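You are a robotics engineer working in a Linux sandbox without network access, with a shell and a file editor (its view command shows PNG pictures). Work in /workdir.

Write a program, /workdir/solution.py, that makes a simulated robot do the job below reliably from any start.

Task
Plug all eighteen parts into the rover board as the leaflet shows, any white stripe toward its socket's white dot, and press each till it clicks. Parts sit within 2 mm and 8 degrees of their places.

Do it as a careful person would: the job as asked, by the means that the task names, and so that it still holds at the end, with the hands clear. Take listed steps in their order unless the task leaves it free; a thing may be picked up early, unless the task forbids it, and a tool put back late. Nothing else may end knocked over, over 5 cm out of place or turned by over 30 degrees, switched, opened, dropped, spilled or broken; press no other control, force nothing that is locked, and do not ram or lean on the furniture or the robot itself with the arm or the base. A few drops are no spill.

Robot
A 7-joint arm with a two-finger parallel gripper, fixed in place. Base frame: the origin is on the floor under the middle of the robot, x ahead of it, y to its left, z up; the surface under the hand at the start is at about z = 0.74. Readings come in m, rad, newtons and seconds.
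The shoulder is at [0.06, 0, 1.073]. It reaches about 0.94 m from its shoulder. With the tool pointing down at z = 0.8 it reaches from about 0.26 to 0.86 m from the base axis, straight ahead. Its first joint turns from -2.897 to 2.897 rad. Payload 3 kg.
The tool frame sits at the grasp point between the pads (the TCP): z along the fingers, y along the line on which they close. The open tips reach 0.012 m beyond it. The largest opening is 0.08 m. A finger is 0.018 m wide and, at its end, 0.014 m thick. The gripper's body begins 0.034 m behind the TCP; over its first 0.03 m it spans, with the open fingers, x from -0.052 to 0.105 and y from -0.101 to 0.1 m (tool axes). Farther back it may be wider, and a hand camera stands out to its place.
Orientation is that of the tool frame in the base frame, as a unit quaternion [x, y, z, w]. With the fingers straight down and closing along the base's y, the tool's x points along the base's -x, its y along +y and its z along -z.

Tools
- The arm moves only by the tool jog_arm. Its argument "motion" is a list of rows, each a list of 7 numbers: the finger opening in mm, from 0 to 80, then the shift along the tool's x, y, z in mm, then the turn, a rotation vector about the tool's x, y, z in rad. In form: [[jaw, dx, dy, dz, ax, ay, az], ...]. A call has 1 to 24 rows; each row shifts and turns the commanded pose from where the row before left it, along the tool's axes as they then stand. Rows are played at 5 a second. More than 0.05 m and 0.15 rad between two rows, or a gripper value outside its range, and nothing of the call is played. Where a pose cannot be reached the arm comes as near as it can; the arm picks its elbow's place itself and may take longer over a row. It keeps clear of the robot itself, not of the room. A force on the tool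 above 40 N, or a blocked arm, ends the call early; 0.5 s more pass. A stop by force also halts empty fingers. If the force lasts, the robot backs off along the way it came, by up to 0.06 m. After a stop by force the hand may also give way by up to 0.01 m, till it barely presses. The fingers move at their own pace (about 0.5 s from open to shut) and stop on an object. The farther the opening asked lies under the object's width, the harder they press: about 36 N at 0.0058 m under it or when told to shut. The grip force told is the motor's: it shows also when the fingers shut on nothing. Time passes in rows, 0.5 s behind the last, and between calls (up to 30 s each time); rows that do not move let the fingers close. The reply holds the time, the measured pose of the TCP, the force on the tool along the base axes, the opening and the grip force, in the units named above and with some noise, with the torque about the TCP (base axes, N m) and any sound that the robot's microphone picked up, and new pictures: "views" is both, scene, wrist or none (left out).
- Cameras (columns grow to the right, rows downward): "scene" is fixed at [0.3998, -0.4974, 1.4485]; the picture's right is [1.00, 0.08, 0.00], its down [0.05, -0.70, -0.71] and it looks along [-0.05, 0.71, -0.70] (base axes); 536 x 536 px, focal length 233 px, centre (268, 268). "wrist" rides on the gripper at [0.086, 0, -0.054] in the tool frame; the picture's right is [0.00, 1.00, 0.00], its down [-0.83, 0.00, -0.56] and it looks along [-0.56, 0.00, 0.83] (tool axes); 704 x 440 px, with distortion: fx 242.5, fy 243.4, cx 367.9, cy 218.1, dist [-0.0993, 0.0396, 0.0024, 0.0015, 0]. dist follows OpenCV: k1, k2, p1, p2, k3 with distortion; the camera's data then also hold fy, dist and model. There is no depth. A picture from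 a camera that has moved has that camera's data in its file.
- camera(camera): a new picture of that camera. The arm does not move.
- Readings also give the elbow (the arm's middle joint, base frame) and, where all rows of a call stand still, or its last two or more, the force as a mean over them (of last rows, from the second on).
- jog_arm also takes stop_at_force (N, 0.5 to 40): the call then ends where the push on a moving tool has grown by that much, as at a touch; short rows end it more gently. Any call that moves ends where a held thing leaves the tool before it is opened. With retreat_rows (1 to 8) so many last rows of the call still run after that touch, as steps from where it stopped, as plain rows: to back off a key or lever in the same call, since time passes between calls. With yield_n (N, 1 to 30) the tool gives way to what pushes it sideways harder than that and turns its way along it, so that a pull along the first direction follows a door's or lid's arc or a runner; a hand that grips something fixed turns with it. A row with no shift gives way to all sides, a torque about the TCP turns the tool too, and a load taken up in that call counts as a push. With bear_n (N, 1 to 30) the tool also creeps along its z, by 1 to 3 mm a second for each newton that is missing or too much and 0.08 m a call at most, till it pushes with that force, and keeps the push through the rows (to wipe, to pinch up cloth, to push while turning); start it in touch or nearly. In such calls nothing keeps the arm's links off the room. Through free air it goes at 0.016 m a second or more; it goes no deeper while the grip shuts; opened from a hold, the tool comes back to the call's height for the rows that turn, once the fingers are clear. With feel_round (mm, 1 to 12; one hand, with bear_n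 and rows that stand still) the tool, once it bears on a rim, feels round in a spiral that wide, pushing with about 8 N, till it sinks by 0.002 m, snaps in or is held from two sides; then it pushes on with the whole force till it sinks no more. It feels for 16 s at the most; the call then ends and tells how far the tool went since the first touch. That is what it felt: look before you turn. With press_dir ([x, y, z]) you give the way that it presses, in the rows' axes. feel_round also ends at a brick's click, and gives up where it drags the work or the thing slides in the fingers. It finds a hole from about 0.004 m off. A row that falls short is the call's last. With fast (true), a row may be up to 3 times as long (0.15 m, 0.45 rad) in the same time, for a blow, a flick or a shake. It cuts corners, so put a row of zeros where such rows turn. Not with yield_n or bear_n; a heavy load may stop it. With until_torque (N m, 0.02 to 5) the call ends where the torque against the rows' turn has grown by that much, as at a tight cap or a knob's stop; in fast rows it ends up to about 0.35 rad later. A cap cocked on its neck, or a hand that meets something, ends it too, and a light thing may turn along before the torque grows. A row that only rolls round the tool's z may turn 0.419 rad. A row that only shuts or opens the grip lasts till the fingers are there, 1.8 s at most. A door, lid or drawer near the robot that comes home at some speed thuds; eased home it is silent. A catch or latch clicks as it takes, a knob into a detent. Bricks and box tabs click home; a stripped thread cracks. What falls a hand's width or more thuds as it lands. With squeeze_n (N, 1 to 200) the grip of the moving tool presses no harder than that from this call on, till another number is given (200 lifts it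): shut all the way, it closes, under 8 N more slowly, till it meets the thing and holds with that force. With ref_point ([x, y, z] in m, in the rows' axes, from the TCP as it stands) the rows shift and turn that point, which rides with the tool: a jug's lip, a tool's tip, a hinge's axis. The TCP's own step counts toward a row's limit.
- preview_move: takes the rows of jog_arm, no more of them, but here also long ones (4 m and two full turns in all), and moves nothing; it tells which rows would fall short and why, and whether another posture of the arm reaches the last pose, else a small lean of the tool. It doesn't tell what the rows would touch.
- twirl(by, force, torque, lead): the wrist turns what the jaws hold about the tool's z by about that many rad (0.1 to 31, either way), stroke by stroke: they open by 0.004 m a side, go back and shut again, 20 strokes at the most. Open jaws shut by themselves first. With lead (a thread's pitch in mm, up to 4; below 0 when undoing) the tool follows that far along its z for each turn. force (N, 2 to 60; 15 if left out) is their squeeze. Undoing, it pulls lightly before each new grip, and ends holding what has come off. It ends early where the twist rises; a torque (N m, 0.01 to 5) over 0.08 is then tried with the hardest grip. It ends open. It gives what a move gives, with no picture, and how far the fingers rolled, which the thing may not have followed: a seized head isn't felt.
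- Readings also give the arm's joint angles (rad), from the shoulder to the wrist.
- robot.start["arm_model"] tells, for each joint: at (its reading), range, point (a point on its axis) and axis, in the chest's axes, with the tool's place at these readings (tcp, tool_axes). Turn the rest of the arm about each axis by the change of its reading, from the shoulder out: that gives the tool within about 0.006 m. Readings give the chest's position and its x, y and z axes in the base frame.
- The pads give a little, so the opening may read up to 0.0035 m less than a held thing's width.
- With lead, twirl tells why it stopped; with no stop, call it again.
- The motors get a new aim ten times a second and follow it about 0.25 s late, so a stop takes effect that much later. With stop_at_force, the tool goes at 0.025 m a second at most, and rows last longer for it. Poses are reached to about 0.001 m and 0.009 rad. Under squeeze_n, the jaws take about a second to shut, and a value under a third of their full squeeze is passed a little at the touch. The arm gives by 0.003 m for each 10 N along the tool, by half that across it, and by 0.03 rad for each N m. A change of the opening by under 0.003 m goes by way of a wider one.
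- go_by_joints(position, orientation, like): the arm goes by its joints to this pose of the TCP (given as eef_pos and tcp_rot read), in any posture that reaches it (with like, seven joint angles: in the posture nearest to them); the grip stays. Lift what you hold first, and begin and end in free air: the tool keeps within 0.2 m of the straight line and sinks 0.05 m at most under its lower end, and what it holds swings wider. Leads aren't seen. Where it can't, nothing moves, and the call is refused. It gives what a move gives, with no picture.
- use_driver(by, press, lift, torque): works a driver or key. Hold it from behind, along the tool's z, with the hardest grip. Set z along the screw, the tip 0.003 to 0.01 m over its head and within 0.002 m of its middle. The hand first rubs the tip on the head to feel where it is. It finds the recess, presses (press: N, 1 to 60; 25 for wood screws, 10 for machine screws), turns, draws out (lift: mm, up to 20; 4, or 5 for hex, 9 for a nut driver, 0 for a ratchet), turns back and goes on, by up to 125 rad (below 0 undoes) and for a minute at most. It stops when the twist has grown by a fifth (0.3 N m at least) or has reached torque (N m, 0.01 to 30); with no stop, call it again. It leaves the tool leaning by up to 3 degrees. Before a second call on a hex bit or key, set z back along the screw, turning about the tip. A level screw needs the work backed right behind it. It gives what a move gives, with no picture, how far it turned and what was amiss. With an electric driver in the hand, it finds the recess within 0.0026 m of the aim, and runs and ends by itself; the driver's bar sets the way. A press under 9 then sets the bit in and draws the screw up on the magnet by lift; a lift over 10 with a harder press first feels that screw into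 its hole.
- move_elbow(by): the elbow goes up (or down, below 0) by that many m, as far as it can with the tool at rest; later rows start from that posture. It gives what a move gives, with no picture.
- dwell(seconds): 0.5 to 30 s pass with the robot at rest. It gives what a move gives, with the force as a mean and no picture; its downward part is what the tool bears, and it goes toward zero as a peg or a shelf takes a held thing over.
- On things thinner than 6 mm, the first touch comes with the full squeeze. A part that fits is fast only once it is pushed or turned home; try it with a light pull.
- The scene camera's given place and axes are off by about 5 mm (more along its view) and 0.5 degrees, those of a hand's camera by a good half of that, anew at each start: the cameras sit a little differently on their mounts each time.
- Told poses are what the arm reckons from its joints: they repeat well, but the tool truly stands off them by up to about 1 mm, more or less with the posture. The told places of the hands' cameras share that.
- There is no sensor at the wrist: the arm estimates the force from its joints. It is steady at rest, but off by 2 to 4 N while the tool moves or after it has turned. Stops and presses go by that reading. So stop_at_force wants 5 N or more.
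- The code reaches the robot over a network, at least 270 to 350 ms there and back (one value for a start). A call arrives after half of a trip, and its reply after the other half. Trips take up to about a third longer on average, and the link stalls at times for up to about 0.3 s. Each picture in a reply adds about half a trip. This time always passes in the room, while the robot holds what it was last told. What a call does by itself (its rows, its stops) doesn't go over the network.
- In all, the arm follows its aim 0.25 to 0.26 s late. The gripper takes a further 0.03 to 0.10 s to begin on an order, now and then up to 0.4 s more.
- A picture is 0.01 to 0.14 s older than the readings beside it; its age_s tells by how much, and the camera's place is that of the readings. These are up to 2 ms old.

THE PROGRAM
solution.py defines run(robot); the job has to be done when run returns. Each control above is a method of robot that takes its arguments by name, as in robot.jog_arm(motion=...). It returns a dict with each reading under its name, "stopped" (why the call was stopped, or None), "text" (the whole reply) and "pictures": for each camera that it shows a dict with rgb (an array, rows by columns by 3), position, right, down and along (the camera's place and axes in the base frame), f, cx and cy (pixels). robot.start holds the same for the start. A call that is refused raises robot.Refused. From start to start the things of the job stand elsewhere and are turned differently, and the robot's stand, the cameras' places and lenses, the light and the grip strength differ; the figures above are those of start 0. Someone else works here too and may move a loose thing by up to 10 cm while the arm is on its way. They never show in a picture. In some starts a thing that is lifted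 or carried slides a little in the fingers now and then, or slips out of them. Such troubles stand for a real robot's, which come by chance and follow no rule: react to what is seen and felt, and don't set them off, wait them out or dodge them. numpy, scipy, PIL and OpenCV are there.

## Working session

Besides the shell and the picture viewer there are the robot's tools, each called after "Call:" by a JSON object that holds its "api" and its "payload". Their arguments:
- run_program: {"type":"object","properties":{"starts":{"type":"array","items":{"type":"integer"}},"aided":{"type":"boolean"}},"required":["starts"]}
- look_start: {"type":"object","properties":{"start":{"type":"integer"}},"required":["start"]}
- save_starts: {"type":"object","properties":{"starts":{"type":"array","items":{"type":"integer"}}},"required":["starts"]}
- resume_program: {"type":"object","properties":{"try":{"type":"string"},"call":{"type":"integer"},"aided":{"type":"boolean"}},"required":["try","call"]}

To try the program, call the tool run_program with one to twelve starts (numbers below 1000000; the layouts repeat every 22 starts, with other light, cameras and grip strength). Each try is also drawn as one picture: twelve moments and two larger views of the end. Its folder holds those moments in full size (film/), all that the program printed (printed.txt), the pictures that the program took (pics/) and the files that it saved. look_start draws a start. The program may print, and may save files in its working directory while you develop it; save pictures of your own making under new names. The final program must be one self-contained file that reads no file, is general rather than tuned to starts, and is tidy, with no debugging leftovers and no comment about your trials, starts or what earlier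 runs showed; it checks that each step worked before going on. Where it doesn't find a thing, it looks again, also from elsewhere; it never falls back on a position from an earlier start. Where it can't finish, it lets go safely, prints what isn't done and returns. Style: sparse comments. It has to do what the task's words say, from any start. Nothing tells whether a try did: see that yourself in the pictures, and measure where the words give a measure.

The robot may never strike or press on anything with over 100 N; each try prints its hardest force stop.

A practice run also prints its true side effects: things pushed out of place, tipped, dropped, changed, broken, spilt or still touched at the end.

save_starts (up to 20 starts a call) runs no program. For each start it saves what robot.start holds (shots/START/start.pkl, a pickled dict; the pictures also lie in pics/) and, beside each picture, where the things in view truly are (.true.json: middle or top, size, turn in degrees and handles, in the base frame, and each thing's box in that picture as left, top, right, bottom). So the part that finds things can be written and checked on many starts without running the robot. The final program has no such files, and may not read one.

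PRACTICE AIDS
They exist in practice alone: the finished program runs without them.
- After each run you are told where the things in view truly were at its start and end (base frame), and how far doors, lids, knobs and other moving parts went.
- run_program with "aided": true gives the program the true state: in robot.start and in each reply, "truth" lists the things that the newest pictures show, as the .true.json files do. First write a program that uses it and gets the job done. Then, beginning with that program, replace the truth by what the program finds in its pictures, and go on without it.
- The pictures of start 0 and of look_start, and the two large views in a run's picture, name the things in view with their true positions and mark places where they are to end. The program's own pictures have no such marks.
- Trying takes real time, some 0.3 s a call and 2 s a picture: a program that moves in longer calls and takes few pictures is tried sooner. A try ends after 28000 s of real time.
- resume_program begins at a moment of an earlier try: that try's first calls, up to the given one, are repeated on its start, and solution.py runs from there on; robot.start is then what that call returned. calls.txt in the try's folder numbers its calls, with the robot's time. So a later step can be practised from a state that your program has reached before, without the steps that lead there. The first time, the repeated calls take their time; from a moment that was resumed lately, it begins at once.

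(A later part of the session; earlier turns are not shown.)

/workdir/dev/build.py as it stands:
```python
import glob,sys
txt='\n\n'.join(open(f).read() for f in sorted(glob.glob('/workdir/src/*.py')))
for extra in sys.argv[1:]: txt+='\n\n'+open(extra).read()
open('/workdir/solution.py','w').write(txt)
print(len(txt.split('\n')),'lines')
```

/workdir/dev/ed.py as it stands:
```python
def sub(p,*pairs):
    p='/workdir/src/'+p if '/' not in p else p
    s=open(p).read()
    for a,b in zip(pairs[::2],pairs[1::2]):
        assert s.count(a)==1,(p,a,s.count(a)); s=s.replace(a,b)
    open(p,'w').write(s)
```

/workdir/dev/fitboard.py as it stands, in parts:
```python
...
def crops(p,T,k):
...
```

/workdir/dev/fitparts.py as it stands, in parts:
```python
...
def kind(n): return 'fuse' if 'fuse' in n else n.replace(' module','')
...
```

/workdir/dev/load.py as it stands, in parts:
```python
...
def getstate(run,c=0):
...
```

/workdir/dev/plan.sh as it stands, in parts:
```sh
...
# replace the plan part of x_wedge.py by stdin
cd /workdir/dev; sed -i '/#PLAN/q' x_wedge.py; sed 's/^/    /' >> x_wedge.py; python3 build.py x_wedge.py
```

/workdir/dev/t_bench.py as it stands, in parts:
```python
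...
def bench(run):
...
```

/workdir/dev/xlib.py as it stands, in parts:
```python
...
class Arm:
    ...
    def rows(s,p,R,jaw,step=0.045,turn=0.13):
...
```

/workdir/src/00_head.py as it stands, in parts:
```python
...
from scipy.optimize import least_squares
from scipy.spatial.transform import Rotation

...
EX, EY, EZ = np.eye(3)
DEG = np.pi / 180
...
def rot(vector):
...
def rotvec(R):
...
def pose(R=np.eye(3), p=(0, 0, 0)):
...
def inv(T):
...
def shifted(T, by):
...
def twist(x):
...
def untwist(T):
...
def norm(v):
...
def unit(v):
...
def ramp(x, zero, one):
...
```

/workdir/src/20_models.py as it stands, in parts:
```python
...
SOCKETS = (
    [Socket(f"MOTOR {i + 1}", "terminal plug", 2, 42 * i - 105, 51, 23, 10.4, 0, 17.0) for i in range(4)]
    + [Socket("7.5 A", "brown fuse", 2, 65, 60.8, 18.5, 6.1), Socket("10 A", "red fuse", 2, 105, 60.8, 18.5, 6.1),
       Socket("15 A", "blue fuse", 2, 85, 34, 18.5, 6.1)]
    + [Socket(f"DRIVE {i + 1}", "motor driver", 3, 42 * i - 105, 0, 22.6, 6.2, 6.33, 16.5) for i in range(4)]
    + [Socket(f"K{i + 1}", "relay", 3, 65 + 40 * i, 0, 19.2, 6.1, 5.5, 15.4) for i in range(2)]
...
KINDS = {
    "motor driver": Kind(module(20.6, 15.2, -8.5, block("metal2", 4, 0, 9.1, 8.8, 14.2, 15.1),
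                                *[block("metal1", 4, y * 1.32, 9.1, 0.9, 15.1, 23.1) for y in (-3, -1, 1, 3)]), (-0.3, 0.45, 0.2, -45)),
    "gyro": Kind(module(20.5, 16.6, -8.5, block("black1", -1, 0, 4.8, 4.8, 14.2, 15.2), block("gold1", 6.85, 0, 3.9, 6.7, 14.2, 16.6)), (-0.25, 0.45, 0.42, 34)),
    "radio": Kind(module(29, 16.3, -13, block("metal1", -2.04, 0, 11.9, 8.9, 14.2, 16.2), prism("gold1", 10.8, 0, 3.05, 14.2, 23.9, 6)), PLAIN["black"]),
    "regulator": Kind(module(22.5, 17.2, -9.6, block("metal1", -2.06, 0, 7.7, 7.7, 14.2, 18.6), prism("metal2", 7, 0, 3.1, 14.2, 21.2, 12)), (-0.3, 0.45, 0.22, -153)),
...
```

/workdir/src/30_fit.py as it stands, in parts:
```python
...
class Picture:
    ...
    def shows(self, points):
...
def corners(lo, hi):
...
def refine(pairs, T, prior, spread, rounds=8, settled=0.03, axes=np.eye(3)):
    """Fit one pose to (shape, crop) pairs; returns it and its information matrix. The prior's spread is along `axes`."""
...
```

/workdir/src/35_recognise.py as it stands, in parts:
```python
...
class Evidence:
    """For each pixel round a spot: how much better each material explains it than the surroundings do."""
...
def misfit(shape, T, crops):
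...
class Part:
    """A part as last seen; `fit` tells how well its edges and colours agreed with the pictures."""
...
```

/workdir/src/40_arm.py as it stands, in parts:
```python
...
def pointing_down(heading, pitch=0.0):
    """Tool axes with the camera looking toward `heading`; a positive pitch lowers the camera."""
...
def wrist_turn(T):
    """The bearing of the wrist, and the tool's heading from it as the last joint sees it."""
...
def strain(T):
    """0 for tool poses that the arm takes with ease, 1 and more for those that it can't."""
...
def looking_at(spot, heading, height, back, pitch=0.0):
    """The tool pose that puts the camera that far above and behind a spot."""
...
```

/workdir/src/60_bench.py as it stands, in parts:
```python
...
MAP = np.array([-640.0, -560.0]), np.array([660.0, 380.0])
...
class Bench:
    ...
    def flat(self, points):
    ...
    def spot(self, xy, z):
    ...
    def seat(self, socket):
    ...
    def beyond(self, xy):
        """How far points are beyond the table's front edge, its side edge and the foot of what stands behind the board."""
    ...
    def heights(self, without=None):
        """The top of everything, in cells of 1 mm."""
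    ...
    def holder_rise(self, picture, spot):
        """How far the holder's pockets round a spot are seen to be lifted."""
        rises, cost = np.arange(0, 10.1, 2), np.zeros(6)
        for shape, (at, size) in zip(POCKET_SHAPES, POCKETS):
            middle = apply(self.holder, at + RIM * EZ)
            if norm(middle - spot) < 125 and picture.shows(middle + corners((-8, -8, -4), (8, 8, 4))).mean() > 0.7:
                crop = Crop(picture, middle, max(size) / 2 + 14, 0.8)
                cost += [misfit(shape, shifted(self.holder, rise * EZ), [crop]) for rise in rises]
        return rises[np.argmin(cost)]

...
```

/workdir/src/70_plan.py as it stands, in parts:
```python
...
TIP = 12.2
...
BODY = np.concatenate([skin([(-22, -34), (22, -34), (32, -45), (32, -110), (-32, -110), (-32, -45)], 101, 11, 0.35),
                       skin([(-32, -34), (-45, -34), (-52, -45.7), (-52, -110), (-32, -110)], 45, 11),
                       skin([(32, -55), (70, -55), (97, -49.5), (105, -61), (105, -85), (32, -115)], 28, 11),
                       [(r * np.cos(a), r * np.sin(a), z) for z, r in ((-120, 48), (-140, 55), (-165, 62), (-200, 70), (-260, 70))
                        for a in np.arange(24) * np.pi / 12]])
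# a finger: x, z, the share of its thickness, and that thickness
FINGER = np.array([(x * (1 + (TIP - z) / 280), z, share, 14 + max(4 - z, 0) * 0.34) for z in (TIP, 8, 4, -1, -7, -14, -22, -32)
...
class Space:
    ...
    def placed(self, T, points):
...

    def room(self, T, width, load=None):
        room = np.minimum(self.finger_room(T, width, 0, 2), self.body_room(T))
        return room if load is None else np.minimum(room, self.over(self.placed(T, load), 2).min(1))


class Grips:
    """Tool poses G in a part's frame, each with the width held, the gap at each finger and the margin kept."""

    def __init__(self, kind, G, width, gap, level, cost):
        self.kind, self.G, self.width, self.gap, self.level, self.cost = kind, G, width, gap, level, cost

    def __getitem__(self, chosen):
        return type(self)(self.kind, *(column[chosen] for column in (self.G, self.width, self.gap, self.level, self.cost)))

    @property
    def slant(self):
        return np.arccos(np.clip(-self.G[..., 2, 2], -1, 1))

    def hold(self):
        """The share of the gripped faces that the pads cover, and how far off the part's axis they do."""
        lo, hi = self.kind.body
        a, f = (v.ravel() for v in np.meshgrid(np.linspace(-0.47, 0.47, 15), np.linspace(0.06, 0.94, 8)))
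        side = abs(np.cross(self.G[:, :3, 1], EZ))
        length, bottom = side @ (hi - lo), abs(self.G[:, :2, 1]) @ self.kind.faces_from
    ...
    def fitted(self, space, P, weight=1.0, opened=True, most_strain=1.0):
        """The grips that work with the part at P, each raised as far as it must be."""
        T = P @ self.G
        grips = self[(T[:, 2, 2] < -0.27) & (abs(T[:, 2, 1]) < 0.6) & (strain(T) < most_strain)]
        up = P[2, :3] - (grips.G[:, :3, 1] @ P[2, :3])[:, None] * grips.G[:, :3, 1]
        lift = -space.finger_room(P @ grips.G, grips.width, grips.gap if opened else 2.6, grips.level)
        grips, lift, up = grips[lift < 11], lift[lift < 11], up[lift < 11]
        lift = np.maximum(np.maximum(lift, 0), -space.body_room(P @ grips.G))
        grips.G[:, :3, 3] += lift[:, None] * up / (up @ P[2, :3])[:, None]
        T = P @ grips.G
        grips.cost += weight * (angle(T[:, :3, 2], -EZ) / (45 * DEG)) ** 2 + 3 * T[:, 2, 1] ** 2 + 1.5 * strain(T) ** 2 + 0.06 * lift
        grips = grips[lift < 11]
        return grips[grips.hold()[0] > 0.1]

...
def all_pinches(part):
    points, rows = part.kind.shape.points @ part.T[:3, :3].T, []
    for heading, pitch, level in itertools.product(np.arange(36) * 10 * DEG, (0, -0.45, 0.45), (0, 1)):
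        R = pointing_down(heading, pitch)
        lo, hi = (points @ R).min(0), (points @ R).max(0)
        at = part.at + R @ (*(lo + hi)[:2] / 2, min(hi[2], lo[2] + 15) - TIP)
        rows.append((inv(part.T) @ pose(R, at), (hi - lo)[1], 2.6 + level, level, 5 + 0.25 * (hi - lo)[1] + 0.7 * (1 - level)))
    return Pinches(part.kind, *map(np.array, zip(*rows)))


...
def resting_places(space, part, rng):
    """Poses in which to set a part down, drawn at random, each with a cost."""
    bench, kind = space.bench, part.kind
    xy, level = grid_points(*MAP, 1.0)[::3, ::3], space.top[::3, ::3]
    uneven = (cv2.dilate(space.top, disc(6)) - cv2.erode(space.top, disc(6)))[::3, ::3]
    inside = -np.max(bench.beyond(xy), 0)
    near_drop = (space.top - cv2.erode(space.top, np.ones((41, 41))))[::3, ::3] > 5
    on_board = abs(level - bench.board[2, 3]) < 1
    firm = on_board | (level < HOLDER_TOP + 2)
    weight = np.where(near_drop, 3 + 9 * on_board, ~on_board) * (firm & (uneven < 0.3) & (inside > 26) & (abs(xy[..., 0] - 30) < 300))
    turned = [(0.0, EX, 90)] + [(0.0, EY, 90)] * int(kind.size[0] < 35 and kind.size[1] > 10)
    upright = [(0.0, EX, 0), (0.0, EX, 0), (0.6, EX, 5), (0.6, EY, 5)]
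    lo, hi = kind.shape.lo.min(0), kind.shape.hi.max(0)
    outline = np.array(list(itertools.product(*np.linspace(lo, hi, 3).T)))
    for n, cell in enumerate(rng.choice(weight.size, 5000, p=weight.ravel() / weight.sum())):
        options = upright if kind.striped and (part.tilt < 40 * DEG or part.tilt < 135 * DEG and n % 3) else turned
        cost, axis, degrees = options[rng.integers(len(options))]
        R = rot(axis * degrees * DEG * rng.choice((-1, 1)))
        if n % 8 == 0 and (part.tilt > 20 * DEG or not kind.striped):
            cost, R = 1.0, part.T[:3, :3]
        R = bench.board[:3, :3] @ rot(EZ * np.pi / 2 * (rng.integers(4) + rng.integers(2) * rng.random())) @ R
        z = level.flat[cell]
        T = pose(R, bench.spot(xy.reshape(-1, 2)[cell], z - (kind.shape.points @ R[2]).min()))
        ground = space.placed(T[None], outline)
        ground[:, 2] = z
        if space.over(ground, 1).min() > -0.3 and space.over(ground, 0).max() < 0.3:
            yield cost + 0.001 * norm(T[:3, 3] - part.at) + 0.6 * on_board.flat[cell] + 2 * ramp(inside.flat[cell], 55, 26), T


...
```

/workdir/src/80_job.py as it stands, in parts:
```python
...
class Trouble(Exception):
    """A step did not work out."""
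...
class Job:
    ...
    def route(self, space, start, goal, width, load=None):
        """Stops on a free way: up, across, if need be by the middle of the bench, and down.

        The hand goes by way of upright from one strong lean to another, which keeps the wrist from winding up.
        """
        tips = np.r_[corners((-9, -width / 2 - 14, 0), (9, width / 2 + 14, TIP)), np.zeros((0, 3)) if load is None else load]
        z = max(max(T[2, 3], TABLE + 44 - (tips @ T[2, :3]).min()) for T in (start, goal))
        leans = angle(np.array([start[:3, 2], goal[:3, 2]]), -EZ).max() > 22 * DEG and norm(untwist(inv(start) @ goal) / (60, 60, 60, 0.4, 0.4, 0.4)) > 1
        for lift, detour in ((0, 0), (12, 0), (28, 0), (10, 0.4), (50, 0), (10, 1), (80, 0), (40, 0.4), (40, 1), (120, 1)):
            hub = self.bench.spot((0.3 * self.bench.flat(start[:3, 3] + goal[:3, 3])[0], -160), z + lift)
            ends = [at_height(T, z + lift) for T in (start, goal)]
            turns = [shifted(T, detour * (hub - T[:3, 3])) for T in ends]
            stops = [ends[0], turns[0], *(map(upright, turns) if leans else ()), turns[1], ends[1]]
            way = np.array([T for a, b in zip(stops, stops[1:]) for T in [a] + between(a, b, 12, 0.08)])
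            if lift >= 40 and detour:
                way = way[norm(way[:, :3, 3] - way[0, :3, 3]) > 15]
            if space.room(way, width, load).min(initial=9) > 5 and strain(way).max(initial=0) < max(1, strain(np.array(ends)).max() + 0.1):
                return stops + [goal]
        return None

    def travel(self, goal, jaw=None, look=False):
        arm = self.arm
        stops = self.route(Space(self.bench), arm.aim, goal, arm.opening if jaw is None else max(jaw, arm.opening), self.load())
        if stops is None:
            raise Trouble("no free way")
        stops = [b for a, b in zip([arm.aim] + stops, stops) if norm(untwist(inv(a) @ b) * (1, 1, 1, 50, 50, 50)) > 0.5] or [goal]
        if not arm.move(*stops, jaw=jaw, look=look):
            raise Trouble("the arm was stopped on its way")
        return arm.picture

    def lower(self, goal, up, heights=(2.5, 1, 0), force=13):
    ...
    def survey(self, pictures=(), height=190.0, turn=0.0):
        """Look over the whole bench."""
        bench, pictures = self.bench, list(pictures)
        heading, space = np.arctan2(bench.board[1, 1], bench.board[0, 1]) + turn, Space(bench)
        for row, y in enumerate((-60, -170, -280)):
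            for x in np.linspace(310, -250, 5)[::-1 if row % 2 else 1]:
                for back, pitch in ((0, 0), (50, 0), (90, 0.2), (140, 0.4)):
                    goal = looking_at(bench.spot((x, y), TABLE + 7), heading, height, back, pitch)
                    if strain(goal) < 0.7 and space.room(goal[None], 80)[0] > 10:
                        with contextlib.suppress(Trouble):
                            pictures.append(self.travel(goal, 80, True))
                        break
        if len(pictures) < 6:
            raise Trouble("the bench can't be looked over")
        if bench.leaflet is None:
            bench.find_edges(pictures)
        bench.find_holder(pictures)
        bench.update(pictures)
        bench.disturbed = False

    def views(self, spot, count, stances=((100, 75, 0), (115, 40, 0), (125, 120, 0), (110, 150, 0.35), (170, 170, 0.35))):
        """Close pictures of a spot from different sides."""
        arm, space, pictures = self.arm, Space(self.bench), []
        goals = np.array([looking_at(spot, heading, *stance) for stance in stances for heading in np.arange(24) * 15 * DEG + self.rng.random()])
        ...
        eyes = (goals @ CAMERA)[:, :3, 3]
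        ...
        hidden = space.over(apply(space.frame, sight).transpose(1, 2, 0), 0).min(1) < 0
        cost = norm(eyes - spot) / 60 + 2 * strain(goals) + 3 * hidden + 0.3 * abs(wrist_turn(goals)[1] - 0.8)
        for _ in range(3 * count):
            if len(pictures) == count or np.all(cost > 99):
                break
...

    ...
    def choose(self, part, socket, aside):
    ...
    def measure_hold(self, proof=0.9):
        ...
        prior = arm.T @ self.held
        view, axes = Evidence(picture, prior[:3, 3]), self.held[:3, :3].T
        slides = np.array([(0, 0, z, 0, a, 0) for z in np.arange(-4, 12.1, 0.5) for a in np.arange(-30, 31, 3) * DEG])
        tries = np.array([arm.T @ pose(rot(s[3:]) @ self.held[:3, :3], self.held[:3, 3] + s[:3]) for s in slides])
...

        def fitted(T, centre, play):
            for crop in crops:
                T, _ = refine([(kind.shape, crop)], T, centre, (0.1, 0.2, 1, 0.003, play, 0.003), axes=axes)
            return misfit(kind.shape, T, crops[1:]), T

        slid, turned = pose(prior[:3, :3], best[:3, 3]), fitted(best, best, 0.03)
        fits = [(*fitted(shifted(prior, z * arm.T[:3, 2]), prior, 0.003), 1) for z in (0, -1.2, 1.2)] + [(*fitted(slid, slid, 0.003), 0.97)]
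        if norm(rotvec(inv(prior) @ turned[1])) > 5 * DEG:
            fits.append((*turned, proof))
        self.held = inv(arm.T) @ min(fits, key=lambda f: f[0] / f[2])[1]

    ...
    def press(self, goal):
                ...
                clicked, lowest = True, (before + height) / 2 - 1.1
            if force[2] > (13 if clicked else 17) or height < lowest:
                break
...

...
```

```bash
cd /workdir/dev; cat > /tmp/e.py <<'E'
import sys; sys.path.insert(0,'/workdir/dev')
from ed import sub
sub('40_arm.py','''    @property
    def is_twisted(self):''','''    def settle(self):
        """Rows add up small errors; at rest in free air, the tool shows where the aim really is."""
        self.aim = self.aim @ twist(0.7 * untwist(inv(self.aim) @ self.T))

    @property
    def is_twisted(self):''')
sub('80_job.py','''            raise Trouble("the arm was stopped on its way")
''','''            raise Trouble("the arm was stopped on its way")
        arm.settle()
''','''        for lift, detour in ((0, 0), (12, 0), (28, 0), (10, 0.4), (50, 0), (10, 1), (80, 0), (40, 0.4), (40, 1), (120, 1)):
''','''        options = (0, 0), (12, 0), (28, 0), (10, 0.4), (50, 0), (10, 1), (80, 0), (40, 0.4), (40, 1), (120, 1)
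        for gap, (lift, detour) in itertools.product((min(25, space.wall_gap(np.array([start, goal])).min() - 4), -9), options):
''','''            if space.room(way, width, load).min(initial=9) > 5 and strain(way).max(initial=0) < max(1, strain(np.array(ends)).max() + 0.1):
''','''            if (space.wall_gap(way).min(initial=99) > gap and strain(way).max(initial=0) < max(1, strain(np.array(ends)).max() + 0.1)
                    and space.room(way, width, load).min(initial=9) > 5):
''','''        cost = norm(eyes - spot) / 60 + 2 * strain(goals) + 3 * hidden + 0.3 * abs(wrist_turn(goals)[1] - 0.8)
''','''        cost = (norm(eyes - spot) / 60 + 14 * strain(goals) + 3 * hidden + 0.3 * abs(wrist_turn(goals)[1] - 0.8)
                + 6 * ramp(space.wall_gap(goals), 30, 8))
''','''                    if strain(goal) < 0.7 and space.room(goal[None], 80)[0] > 10:''','''                    if strain(goal) < 0.7 and space.room(goal[None], 80)[0] > 10 and space.wall_gap(goal[None])[0] > 15:''',
'''        def fitted(T, centre, play):
            for crop in crops:
                T, _ = refine([(kind.shape, crop)], T, centre, (0.1, 0.2, 1, 0.003, play, 0.003), axes=axes)
            return misfit(kind.shape, T, crops[1:]), T

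        slid, turned = pose(prior[:3, :3], best[:3, 3]), fitted(best, best, 0.03)
        fits = [(*fitted(shifted(prior, z * arm.T[:3, 2]), prior, 0.003), 1) for z in (0, -1.2, 1.2)] + [(*fitted(slid, slid, 0.003), 0.97)]
        if norm(rotvec(inv(prior) @ turned[1])) > 5 * DEG:
''','''        def fitted(T, centre, play, axes):
            for crop in crops:
                T, _ = refine([(kind.shape, crop)], T, centre, (0.1, 0.2, 1, 0.003, play, 0.003), axes=self.held[:3, :3].T @ axes)
            return misfit(kind.shape, T, crops[1:]), T

        # small errors lie mostly across the fingers, slides along them
        across, along = rot(EY * 67 * DEG), np.eye(3)
        slid, turned = pose(prior[:3, :3], best[:3, 3]), fitted(best, best, 0.03, along)
        fits = [(*fitted(shifted(prior, step * arm.T[:3, :3] @ across[:, 2]), prior, 0.003, across), 1) for step in (0, -1.2, 1.2)]
        if norm(slid[:3, 3] - prior[:3, 3]) > 2.7:
            fits.append((*fitted(slid, slid, 0.003, along), 0.97))
        if norm(rotvec(inv(prior) @ turned[1])) > 5 * DEG:
''','''        view, axes = Evidence(picture, prior[:3, 3]), self.held[:3, :3].T
''','''        view = Evidence(picture, prior[:3, 3])
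''','''            if force[2] > (13 if clicked else 17) or height < lowest:''','''            if force[2] > (13 if clicked else 21 if 1 < height < 4.7 else 16) or height < lowest:''')
sub('60_bench.py','''            if norm(middle - spot) < 125 and picture.shows(middle + corners((-8, -8, -4), (8, 8, 4))).mean() > 0.7:''',
'''            from_above = unit(picture.T[:3, 3] - middle)[2] > 0.25
            if norm(middle - spot) < 125 and from_above and picture.shows(middle + corners((-8, -8, -4), (8, 8, 4))).mean() > 0.7:''')
sub('70_plan.py','''# a finger: x,''','''HULL = BODY[ConvexHull(BODY).vertices]
# a finger: x,''','''    def room(self, T, width, load=None):''','''    def wall_gap(self, T):
        """How far the hand keeps from the wall at the table's side."""
        return 8 - self.bench.beyond(self.placed(T, HULL)[:, :2].transpose(0, 2, 1) + MAP[0])[1].max(1)

    def room(self, T, width, load=None):''',
'''+ 1.5 * strain(T) ** 2 + 0.06 * lift
''','''+ 1.5 * strain(T) ** 2 + 0.06 * lift
        grips.cost += 1.5 * ramp(space.wall_gap(T), 20, 5)
''',
'''    for heading, pitch, level in itertools.product(np.arange(36) * 10 * DEG, (0, -0.45, 0.45), (0, 1)):
        R = pointing_down(heading, pitch)
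        lo, hi = (points @ R).min(0), (points @ R).max(0)
        at = part.at + R @ (*(lo + hi)[:2] / 2, min(hi[2], lo[2] + 15) - TIP)
        rows.append((inv(part.T) @ pose(R, at), (hi - lo)[1], 2.6 + level, level, 5 + 0.25 * (hi - lo)[1] + 0.7 * (1 - level)))
''','''    for heading, pitch in itertools.product(np.arange(36) * 10 * DEG, (0, -0.45, 0.45)):
        R = pointing_down(heading, pitch)
        lo, hi = (points @ R).min(0), (points @ R).max(0)
        for side, level in ((0, 1), (0, 0), (-4, 0), (4, 0), (-8, 0), (8, 0)):
            at = part.at + R @ ((lo[0] + hi[0]) / 2 + side, (lo[1] + hi[1]) / 2, min(hi[2], lo[2] + 15) - TIP)
            rows.append((inv(part.T) @ pose(R, at), (hi - lo)[1], 2 + 1.6 * level, level, 5.7 + 0.25 * (hi - lo)[1] + 0.4 * abs(side) - 0.7 * level))
''','''2 * ramp(inside.flat[cell], 55, 26), T''','''4.5 * ramp(inside.flat[cell], 75, 26), T''')
E
python3 /tmp/e.py; sed -n 1,78p ../src/00_head.py
cat > t_drop.py <<'E'
from load import *
def surface(kind):
    P=[]
    for lo,hi in kind.boxes:
        g=np.array(list(itertools.product(*[np.linspace(a,c,max(2,int((c-a)/2.5)+1)) for a,c in zip(lo,hi)])))
        P.append(g[((g==lo)|(g==hi)).any(1)])
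    return np.concatenate(P)
def drop(b,kind,xy,rng):
    top=b.heights(); P=surface(kind)
    def z(R,xy):
        Q=P@R.T; c=np.round(Q[:,:2]+xy-MAP[0]).astype(int); return (top[c[:,1],c[:,0]]-Q[:,2]).max()
    R=Rotation.random(random_state=rng.integers(1e9)).as_matrix(); h=z(R,xy)
    for i in range(1500):
        s=rng.choice((.2,.6,1.5)); R2=rot(rng.normal(size=3)*.06*s)@R; x2=xy+rng.normal(size=2)*.5*s; h2=z(R2,x2)
        if h2<h-1e-3: R,xy,h=R2,x2,h2
    return pose(b.board[:3,:3]@R,b.spot(xy,h))
def work(seed):
    rng=np.random.default_rng(seed); b,_=getstate(['025_start6','025_start9','025_start12'][seed%3]); b.loose=[]
    order=sorted(SOCKETS,key=lambda s:(s.step,KINDS[s.kind].striped)); n=rng.integers(18); s=order[n]
    b.seated={k:Part(KINDS[k.kind],b.seat(k)) for k in order[:n]}; kind=KINDS[s.kind]
    p=Part(kind,drop(b,kind,s.at[:2]+rng.normal(size=2)*14,rng)); b.loose=[p]; p.failed_grips=[]
    job=Job.__new__(Job); job.bench=b; job.rng=rng; home=looking_at(b.board[:3,3],np.arctan2(b.board[1,1],b.board[0,1]),190,110)
    job.arm=type('A',(),dict(aim=home,can_follow=lambda s,x:True))(); t=time.time()
    try: m=job.choose(p,s,False); r='%s%.0f'%('P' if m.final else 'm' if type(m.grip) is Grips else 'p',m.cost)
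    except Trouble: r='\nNONE %d %s %s z%.0f t%.0f\n'%(seed,s.label,b.flat(p.at).round(),p.at[2]-740,p.tilt/DEG)
    print(r,end=' ',flush=True)
if __name__=='__main__':
    import multiprocessing as mp
    mp.Pool(2).map(work,[int(a) for a in sys.argv[1:]] or range(70),1)
E
sed -i 's/^from scipy.spatial.transform import Rotation/from scipy.spatial import ConvexHull\nfrom scipy.spatial.transform import Rotation/' ../src/00_head.py; time timeout 560 python3 t_drop.py
```

```text
"""Plug the eighteen parts into the rover board. Lengths are in mm, poses are 4 x 4 matrices."""
import collections
import contextlib
import functools
import itertools

import cv2
import numpy as np
from scipy import ndimage
from scipy.optimize import least_squares
from scipy.spatial.transform import Rotation

cv2.setNumThreads(1)
EX, EY, EZ = np.eye(3)
DEG = np.pi / 180


# ---------------------------------------------------------------- geometry

def rot(vector):
    return cv2.Rodrigues(np.asarray(vector, float))[0]


def rotvec(R):
    return Rotation.from_matrix(R[:3, :3]).as_rotvec()


def pose(R=np.eye(3), p=(0, 0, 0)):
    T = np.eye(4)
    T[:3, :3], T[:3, 3] = R, p
    return T


def inv(T):
    return pose(T[:3, :3].T, -T[:3, 3] @ T[:3, :3])


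def apply(T, points):
    return np.asarray(points) @ T[:3, :3].T + T[:3, 3]


def shifted(T, by):
    return pose(T[:3, :3], T[:3, 3] + by)


def twist(x):
    return pose(rot(x[3:]), x[:3])


def untwist(T):
    return np.r_[T[:3, 3], rotvec(T)]


def norm(v):
    return np.linalg.norm(v, axis=-1)


def unit(v):
    return v / np.maximum(norm(v), 1e-9)[..., None]


def angle(a, b):
    return np.arccos(np.clip(np.sum(unit(a) * unit(b), -1), -1, 1))


def ramp(x, zero, one):
    return np.clip((x - zero) / (one - zero), 0, 1)


def facing(direction):
    """Axes whose z is the given direction."""
    z = unit(np.asarray(direction, float))
    x = unit(np.cross(z, EZ if abs(z[2]) < 0.999 else EY))
    return np.c_[x, np.cross(z, x), z]


def blur(image, sigma):
    return cv2.GaussianBlur(image, (0, 0), sigma).reshape(image.shape)
p17 m10 m5 P3 m8 p23 m3 p21 m20 P2 m4 m3 p20 m27 p55 m32 m8 P1 m3 m4 m23 P5 m6 p21 m8 m36 m23 p55 m4 m4 p19 m4 m24 
NONE 34 10 A [86. 97.] z3 t90
 p17 p24 m9 p21 m2 m3 p36 m4 m4 p15 m4 m5 m3 m9 p20 m12 m33 p29 P5 m6 m3 m6 p56 P0 m11 m6 m6 m5 m34 m6 m7 m21 P0 m20 m7 p18 
real	4m25.296s
user	8m35.521s
sys	0m2.183s
```

```bash
cd /workdir/dev; cat x_fill.py x_go.py; ls ../runs/025_start6/log/state* | head -8
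```

```text
def run(robot):
    job=Job(robot); s=pickle.load(open('/workdir/runs/%s/log/state_%04d.pk'%FROM,'rb')); job.arm.lens.mount,job.arm.lens.gain=s['mount'],s['gain']; b=job.bench=Bench(s['board'])
    for k in ('holder','front','side','leaflet','clutter'): setattr(b,k,s[k])
    b.loose=[Part(KINDS[n],T) for n,T in s['loose']]; b.seated={k:Part(KINDS[k.kind],b.seat(k)) for k in SOCKETS if k.label in s['seated']}
    go(job,b,{k.label:k for k in SOCKETS})
    job.withdraw()
FROM='018_start3',326
def go(job,b,S):
    job.fill(S['DRIVE 2'])
    # pull it out again
    del b.seated[S['DRIVE 2']]; b.loose=[p for p in b.loose if p.kind is not KINDS['motor driver']]+[Part(KINDS['motor driver'],b.seat(S['DRIVE 2']))]; b.disturbed=False
    job.fill(S['DRIVE 2']); print([(round(z-740,1),round(f[2])) for z,f,_,_ in TR[-24:]])
../runs/025_start6/log/state_0030.pk
../runs/025_start6/log/state_0129.pk
../runs/025_start6/log/state_0169.pk
../runs/025_start6/log/state_0272.pk
../runs/025_start6/log/state_0306.pk
../runs/025_start6/log/state_0341.pk
../runs/025_start6/log/state_0376.pk
../runs/025_start6/log/state_0437.pk
```

```bash
cd /workdir/dev; for r in ../runs/025_*; do grep -a -B2 "seated .* 1 .*tilt [4-9]$" $r/printed.txt | grep -a "press True\|seated" | sed 's/press True.*xy/xy/; s/ [0-9]*s r[0-9]*\]/]/' | tr '\n' ' ' | cut -c1-700; echo; done; python3 build.py trace.py
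```

```text
[547]  xy [ 0.6 -0.2] [549]  seated DRIVE 3 True 1 [-0.1  0.4  0.3  1.8  0.8  0.5] truth d[ 0.1  1.2 -1.1] tilt 4 

[132]  xy [-0.6  0.2] [134]  seated 10 A True 1 [-0.2  0.1 -0.2  5.   0.3  0.9] truth d[-1.6  1.5 -0.1] tilt 4 [528]  xy [0.8 0.6] [530]  seated DRIVE 4 True 1 [-0.1 -0.3  0.3  3.3 -0.6 -0.9] truth d[-0.6  0.9 -0.1] tilt 4 


[61]  xy [0.7 0.1] [63]  seated 7.5 A True 1 [ 0.2  1.   1.5  1.4  1.6 -0.9] truth d[ 1.4  0.9 -0.1] tilt 4 

[101]  xy [0.5 0. ] [103]  seated 10 A True 1 [-0.2  0.7  0.4 -1.3 -0.1 -0.9] truth d[-1.6  1.5 -0.1] tilt 4 

[254]  xy [-0.2  0.2] [256]  seated 15 A True 1 [ 0.2 -1.6 -0.1  5.1  0.2 -0.1] truth d[-1.2  1.5  0. ] tilt 4 

[127]  xy [ 0.2 -0.1] [129]  seated 7.5 A True 1 [-0.6  0.4  0.2  6.3  0.5  2.8] truth d[-0.7  0.2  0. ] tilt 4 [754]  xy [ 1.1 -0.1] [756]  seated BUZZER True 1 [ 1.3  0.6  1.7  0.6  4.7 -0.3] truth d[1.1 0.8 0.5] tilt 6 

[750]  xy [-0.6 -0.2] [752]  seated BUZZER True 1 [-0.1 -0.8  0.1  3.9 -0.3  0.4] truth d[0.7 0.3 0.4] tilt 4 



1930 lines
```

Call:
{"api": "run_program", "payload": {"starts": [6,28,15,16,18,19,3,50,31,34], "aided": true}}

```text
start 6: the program ran to its end; ended at 2171 s after 904 calls; force stops 0; side effects: none; picture: runs/026_start6/film.png
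truly, at the start (base frame, m): controller module middle [0.204, 0.715, 0.756], turned 103.0 degrees; gyro module middle [0.206, 0.6, 0.755], turned -134.0 degrees; radio module middle [0.175, 0.492, 0.752], turned -121.0 degrees; regulator module middle [0.398, 0.263, 0.749], turned 178.0 degrees; buzzer module middle [0.257, 0.76, 0.749], turned -134.0 degrees; motor driver module middle [0.302, 0.6, 0.748], turned 114.0 degrees; motor driver module middle [0.086, 0.74, 0.751], turned 141.0 degrees; motor driver module middle [0.419, 0.424, 0.751], turned -56.0 degrees; motor driver module middle [0.569, 0.417, 0.751], turned -164.0 degrees; relay middle [0.239, 0.417, 0.751], turned 155.0 degrees; relay middle [0.184, 0.795, 0.751], turned 82.0 degrees; terminal plug middle [0.315, 0.817, 0.75], turned -16.0 degrees; terminal plug middle [0.328, 0.271, 0.75], turned -17.0 degrees; terminal plug middle [0.158, 0.572, 0.757], turned -36.0 degrees; terminal plug middle [0.207, 0.547, 0.753], turned -134.0 degrees; brown fuse middle [0.157, 0.679, 0.757], turned -37.0 degrees
truly, at the end (base frame, m): controller module middle [0.342, 0.646, 0.773], turned -58.0 degrees; gyro module middle [0.373, 0.596, 0.772], turned -58.0 degrees; radio module middle [0.399, 0.555, 0.776], turned -58.0 degrees; regulator module middle [0.425, 0.514, 0.775], turned -58.0 degrees; buzzer module middle [0.446, 0.481, 0.773], turned 121.0 degrees; motor driver module middle [0.444, 0.578, 0.775], turned -58.0 degrees; motor driver module middle [0.399, 0.649, 0.775], turned -58.0 degrees; motor driver module middle [0.377, 0.685, 0.775], turned -58.0 degrees; motor driver module middle [0.421, 0.614, 0.775], turned -58.0 degrees; relay middle [0.467, 0.541, 0.775], turned -58.0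 degrees; relay middle [0.489, 0.507, 0.775], turned -58.0 degrees; terminal plug middle [0.442, 0.677, 0.774], turned -58.0 degrees; terminal plug middle [0.42, 0.712, 0.773], turned -58.0 degrees; terminal plug middle [0.465, 0.641, 0.774], turned -58.0 degrees; terminal plug middle [0.487, 0.605, 0.773], turned -58.0 degrees; brown fuse middle [0.519, 0.574, 0.774], turned 123.0 degrees
 12.] tilt 1 fit 0.52 truth d[-0.4 -0.1 -0.2] tilt 0 2
[782 1894s r1812]  plan PLUG c0.0 axy slant 0 pick 1 goal 0 lv1 hold 0.57 -> [ 17. -50.  35.] tilt 0 
[792 1919s r1819]  picked w 15.9/16.3
[793 1923s r1822]  hold fit [-0.4  0.1 -0.2 -0.   0.   0.1] w 15.9 truth d[0.3 0.4 0.1] tilt 0
[811 1950s r1835]  press True 7.6/0 6.7/2 5.5/4 5.2/4 5.0/6 4.7/7 4.4/9 3.9/10 3.1/10 1.4/9* 1.3/8 0.5/8 0.5/3 0.5/3 0.5/1 xy [0.5 0. ]
[813 1954s r1838]  seated RADIO True 1 [ 0.7  0.1  1.1 -1.2  0.8 -0.5] truth d[0.  0.1 0.6] tilt 0
[813 1954s r1838] ==== 5 V
[817 1971s r1847]  inspect [ 263. -207.    9.] regulator [ 263. -206.    9.] tilt 82 fit 0.51 truth d[1.  0.1 0.3] tilt 82 1
[818 1971s r1851]  plan move c3.4 axx slant 50 pick 32c goal 50 lv1 hold 0.70 -> [ 296. -146.   11.] tilt 0 
[827 1997s r1858]  picked w 22.1/22.5
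[829 2005s r1862]  hold fit [-0.7  0.4 -0.4 -0.1 -0.   0.2] w 22.1 truth d[ 0.4 -0.4  1.7] tilt 1
[837 2017s r1867]  let go 21.5/-1 19.8/-0 18.9/0 18.9/-0 18.7/2
[843 2039s r1878]  inspect [ 296. -146.   10.] regulator [ 296. -147.   11.] tilt 1 fit 0.71 truth d[ 0.4  0.2 -0. ] tilt 0 1
[844 2039s r1878]  plan PLUG c0.0 axy slant 0 pick 1 goal 0 lv1 hold 0.56 -> [ 65. -50.  34.] tilt 0 
[853 2058s r1884]  picked w 16.9/17.2
[855 2066s r1888]  hold fit [ 0.4  0.1  0.2 -0.   0.1  0. ] w 16.9 truth d[-1.5  0.1 -2.1] tilt 0
[873 2093s r1900]  press False 7.8/0 7.4/2 7.2/4 7.1/7 7.1/7 6.8/11 6.8/10 6.6/13 6.2/15 6.2/15 6.0/18 6.4/8 6.4/4 6.2/4 6.3/1 xy [1.1 0.5]
[875 2097s r1903]  hold fit [ 0.1  0.2  0.   0.1  0.  -0. ] w 16.9 truth d[-1.5  0.3 -0.2] tilt 5
[890 2120s r1913]  press True 7.7/0 6.4/2 5.8/4 5.7/7 5.5/8 4.9/9 4.5/9 4.4/10 4.4/12 1.5/8* 1.4/3 1.4/0 xy [ 1.2 -0.1]
[892 2124s r1915]  seated 5 V True 1 [ 0.5  0.6  0.6  1.1  5.  -0.1] truth d[0.6 0.4 0.9] tilt 5
[898 2146s r1926]  seated 7.5 A False 3 [-0.5 -0.4 -0.8 -9.9  3.   1.7] truth d[-0.3  1.1  1. ] tilt 2
[903 2169s r1939] end rss 280 cpu 327
final MOTOR 1 [ 0.2  0.3 -0.6] tilt 0 | MOTOR 2 [-0.5  0.4  0.4] tilt 0 | MOTOR 3 [0.2 0.8 0.4] tilt 1 | MOTOR 4 [ 0.4  0.3 -0.6] tilt 0 | 7.5 A [-0.3  1.1  1. ] tilt 2 | 10 A  | 15 A  | DRIVE 1 [ 0.2  0.6 -0. ] tilt 0 | DRIVE 2 [ 0.4  0.1 -0. ] tilt 1 | DRIVE 3 [-0.3  0.1 -0. ] tilt 0 | DRIVE 4 [ 0.5  0.5 -0. ] tilt 1 | K1 [0.  0.3 0.5] tilt 0 | K2 [0.5 0.9 0.5] tilt 0 | MCU [0.7 0.2 0.7] tilt 3 | GYRO [ 0.5 -0.1  0.2] tilt 0 | RADIO [0.  0.1 0.6] tilt 0 | 5 V [0.6 0.4 0.9] tilt 5 | BUZZER [-0.3  0.7  0.5] tilt 1
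all eighteen parts are plugged in

start 28: the program ran to its end; ended at 1890 s after 823 calls; force stops 0; side effects: none; picture: runs/026_start28/film.png
truly, at the start (base frame, m): controller module middle [0.204, 0.715, 0.756], turned 103.0 degrees; gyro module middle [0.206, 0.6, 0.755], turned -134.0 degrees; radio module middle [0.175, 0.492, 0.752], turned -121.0 degrees; buzzer module middle [0.257, 0.76, 0.749], turned -134.0 degrees; motor driver module middle [0.302, 0.6, 0.748], turned 114.0 degrees; motor driver module middle [0.086, 0.74, 0.751], turned 141.0 degrees; motor driver module middle [0.419, 0.424, 0.751], turned -56.0 degrees; motor driver module middle [0.569, 0.417, 0.751], turned -164.0 degrees; relay middle [0.239, 0.417, 0.751], turned 155.0 degrees; relay middle [0.184, 0.795, 0.751], turned 82.0 degrees; terminal plug middle [0.328, 0.271, 0.75], turned -17.0 degrees; terminal plug middle [0.158, 0.572, 0.757], turned -36.0 degrees; terminal plug middle [0.207, 0.547, 0.753], turned -134.0 degrees; brown fuse middle [0.157, 0.679, 0.757], turned -37.0 degrees; blue fuse middle [0.116, 0.607, 0.743], turned -57.0 degrees
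truly, at the end (base frame, m): controller module middle [0.342, 0.646, 0.773], turned -58.0 degrees; gyro module middle [0.373, 0.596, 0.772], turned -58.0 degrees; radio module middle [0.399, 0.555, 0.776], turned -57.0 degrees; regulator module middle [0.425, 0.514, 0.774], turned -58.0 degrees; buzzer module middle [0.447, 0.48, 0.773], turned 116.0 degrees; motor driver module middle [0.444, 0.578, 0.775], turned -58.0 degrees; motor driver module middle [0.399, 0.649, 0.775], turned -58.0 degrees; motor driver module middle [0.377, 0.685, 0.775], turned -58.0 degrees; motor driver module middle [0.421, 0.614, 0.774], turned -58.0 degrees; relay middle [0.468, 0.541, 0.775], turned -58.0 degrees; relay middle [0.489, 0.507, 0.775], turned -58.0 degrees; terminal plug middle [0.442, 0.677, 0.774], turned -58.0 degrees; terminal plug middle [0.42, 0.712, 0.773], turned -58.0 degrees; terminal plug middle [0.465, 0.641, 0.774], turned -58.0 degrees; terminal plug middle [0.487, 0.605, 0.774], turned -58.0 degrees; brown fuse middle [0.519, 0.573, 0.773], turned -58.0 degrees
646s r1681]  seated GYRO True 1 [ 1.2  0.   1.5  0.8 -1.1 -0.1] truth d[-0.7 -0.3  0.2] tilt 1
[716 1646s r1681] ==== RADIO
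[720 1662s r1693]  inspect [ -49. -273.   12.] radio [ -49. -273.   12.] tilt 0 fit 0.54 truth d[-1.5 -0.1 -0.4] tilt 0 2
[721 1662s r1696]  plan PLUG c0.0 axy slant 0 pick 0 goal 0 lv1 hold 0.57 -> [ 17. -50.  35.] tilt 0 
[731 1686s r1704]  picked w 16.1/16.3
[732 1690s r1709]  hold fit [ 0.5 -0.2  0.1  0.1  0.1  0. ] w 16.1 truth d[-0.6 -0.3  0.4] tilt 0
[750 1717s r1723]  press True 7.4/0 7.1/1 5.8/0 5.1/2 4.7/5 4.5/7 4.2/9 3.4/8 3.0/8 1.1/8* 1.1/8 -0.1/8 -0.1/3 -0.1/3 -0.1/1 xy [0.  0.1]
[752 1721s r1725]  seated RADIO True 1 [ 0.1  0.2  0.1 -0.6 -0.4  0.7] truth d[-1.1 -0.2  0.5] tilt 0
[752 1721s r1725] ==== 5 V
[756 1737s r1734]  inspect [ 263. -207.    8.] regulator [ 263. -207.    8.] tilt 82 fit 0.62 truth d[-0.3 -0.3  0.7] tilt 82 1
[757 1737s r1740]  plan move c3.4 axx slant 50 pick 32c goal 50 lv1 hold 0.70 -> [245. -77.  11.] tilt 0 
[767 1762s r1747]  picked w 22.3/22.5
[769 1769s r1751]  hold fit [-1.  -0.7 -0.5 -0.   0.1  0.1] w 22.3 truth d[ 0.2 -0.5  0.7] tilt 0
[777 1782s r1756]  let go 20.6/-1 19.7/1 19.7/0 19.3/2 19.3/7
[783 1802s r1766]  inspect [245. -77.  10.] regulator [246. -77.  11.] tilt 1 fit 0.76 truth d[-1.1 -0.3  0.3] tilt 0 1
[784 1802s r1766]  plan PLUG c0.0 axy slant 0 pick 1 goal 0 lv1 hold 0.56 -> [ 65. -50.  34.] tilt 0 
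[792 1818s r1772]  picked w 17.0/17.2
[794 1825s r1776]  hold fit [ 1.  -0.1  0.4 -0.  -0.   0.1] w 17.0 truth d[-0.1  0.   0.2] tilt 0
[813 1854s r1787]  press True 7.6/0 6.3/0 5.7/2 4.7/4 4.2/6 3.5/7 3.3/8 3.3/8 2.7/8 2.6/9 0.6/7* 0.6/7 -0.5/7 -0.6/4 -0.6/3 -0.6/1 xy [-0.2  0.1]
[815 1858s r1789]  seated 5 V True 1 [ 0.8  0.5  0.7 -0.2 -2.7 -0. ] truth d[-0.6 -0.1 -0.1] tilt 0
[821 1881s r1803]  seated BUZZER True 3 [ 0.2  0.2 -0.4 -0.4  0.  -6. ] truth d[-0.1  0.4  0.4] tilt 1
[822 1888s r1806] end rss 284 cpu 291
final MOTOR 1 [-0.7  0.3 -0.6] tilt 0 | MOTOR 2 [-1.4  0.2  0.4] tilt 0 | MOTOR 3 [-0.6  0.5  0.4] tilt 0 | MOTOR 4 [-0.5 -0.1  0.4] tilt 0 | 7.5 A [-0.3  0.1 -0. ] tilt 0 | 10 A  | 15 A  | DRIVE 1 [-0.8  0.5 -0.1] tilt 1 | DRIVE 2 [-0.6 -0.1 -0.1] tilt 0 | DRIVE 3 [-1.3 -0.1 -1.1] tilt 0 | DRIVE 4 [-0.6  0.1 -0.1] tilt 1 | K1 [-0.5  0.7  0.4] tilt 0 | K2 [-0.5  0.3  0.4] tilt 0 | MCU [-0.5  0.1  0.6] tilt 2 | GYRO [-0.7 -0.3  0.2] tilt 1 | RADIO [-1.1 -0.2  0.5] tilt 0 | 5 V [-0.6 -0.1 -0.1] tilt 0 | BUZZER [-0.1  0.4  0.4] tilt 1
all eighteen parts are plugged in

start 15: the program ran to its end; ended at 1809 s after 781 calls; force stops 0; side effects: none; picture: runs/026_start15/film.png
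truly, at the start (base frame, m): controller module middle [0.153, 0.601, 0.756], turned -108.0 degrees; gyro module middle [0.273, 0.759, 0.748], turned -150.0 degrees; radio module middle [0.216, 0.575, 0.759], turned 163.0 degrees; regulator module middle [0.387, 0.387, 0.759], turned -72.0 degrees; buzzer module middle [0.291, 0.354, 0.749], turned -81.0 degrees; motor driver module middle [0.263, 0.395, 0.751], turned -122.0 degrees; motor driver module middle [0.321, 0.6, 0.748], turned -109.0 degrees; motor driver module middle [0.184, 0.486, 0.751], turned 121.0 degrees; motor driver module middle [0.525, 0.249, 0.751], turned -61.0 degrees; relay middle [0.23, 0.45, 0.751], turned -38.0 degrees; relay middle [0.2, 0.623, 0.758], turned -151.0 degrees; terminal plug middle [0.197, 0.506, 0.746], turned -59.0 degrees; terminal plug middle [0.475, 0.363, 0.75], turned 88.0 degrees; terminal plug middle [0.196, 0.67, 0.758], turned -177.0 degrees; terminal plug middle [0.44, 0.234, 0.75], turned -97.0 degrees; brown fuse middle [0.331, 0.686, 0.75], turned -90.0 degrees
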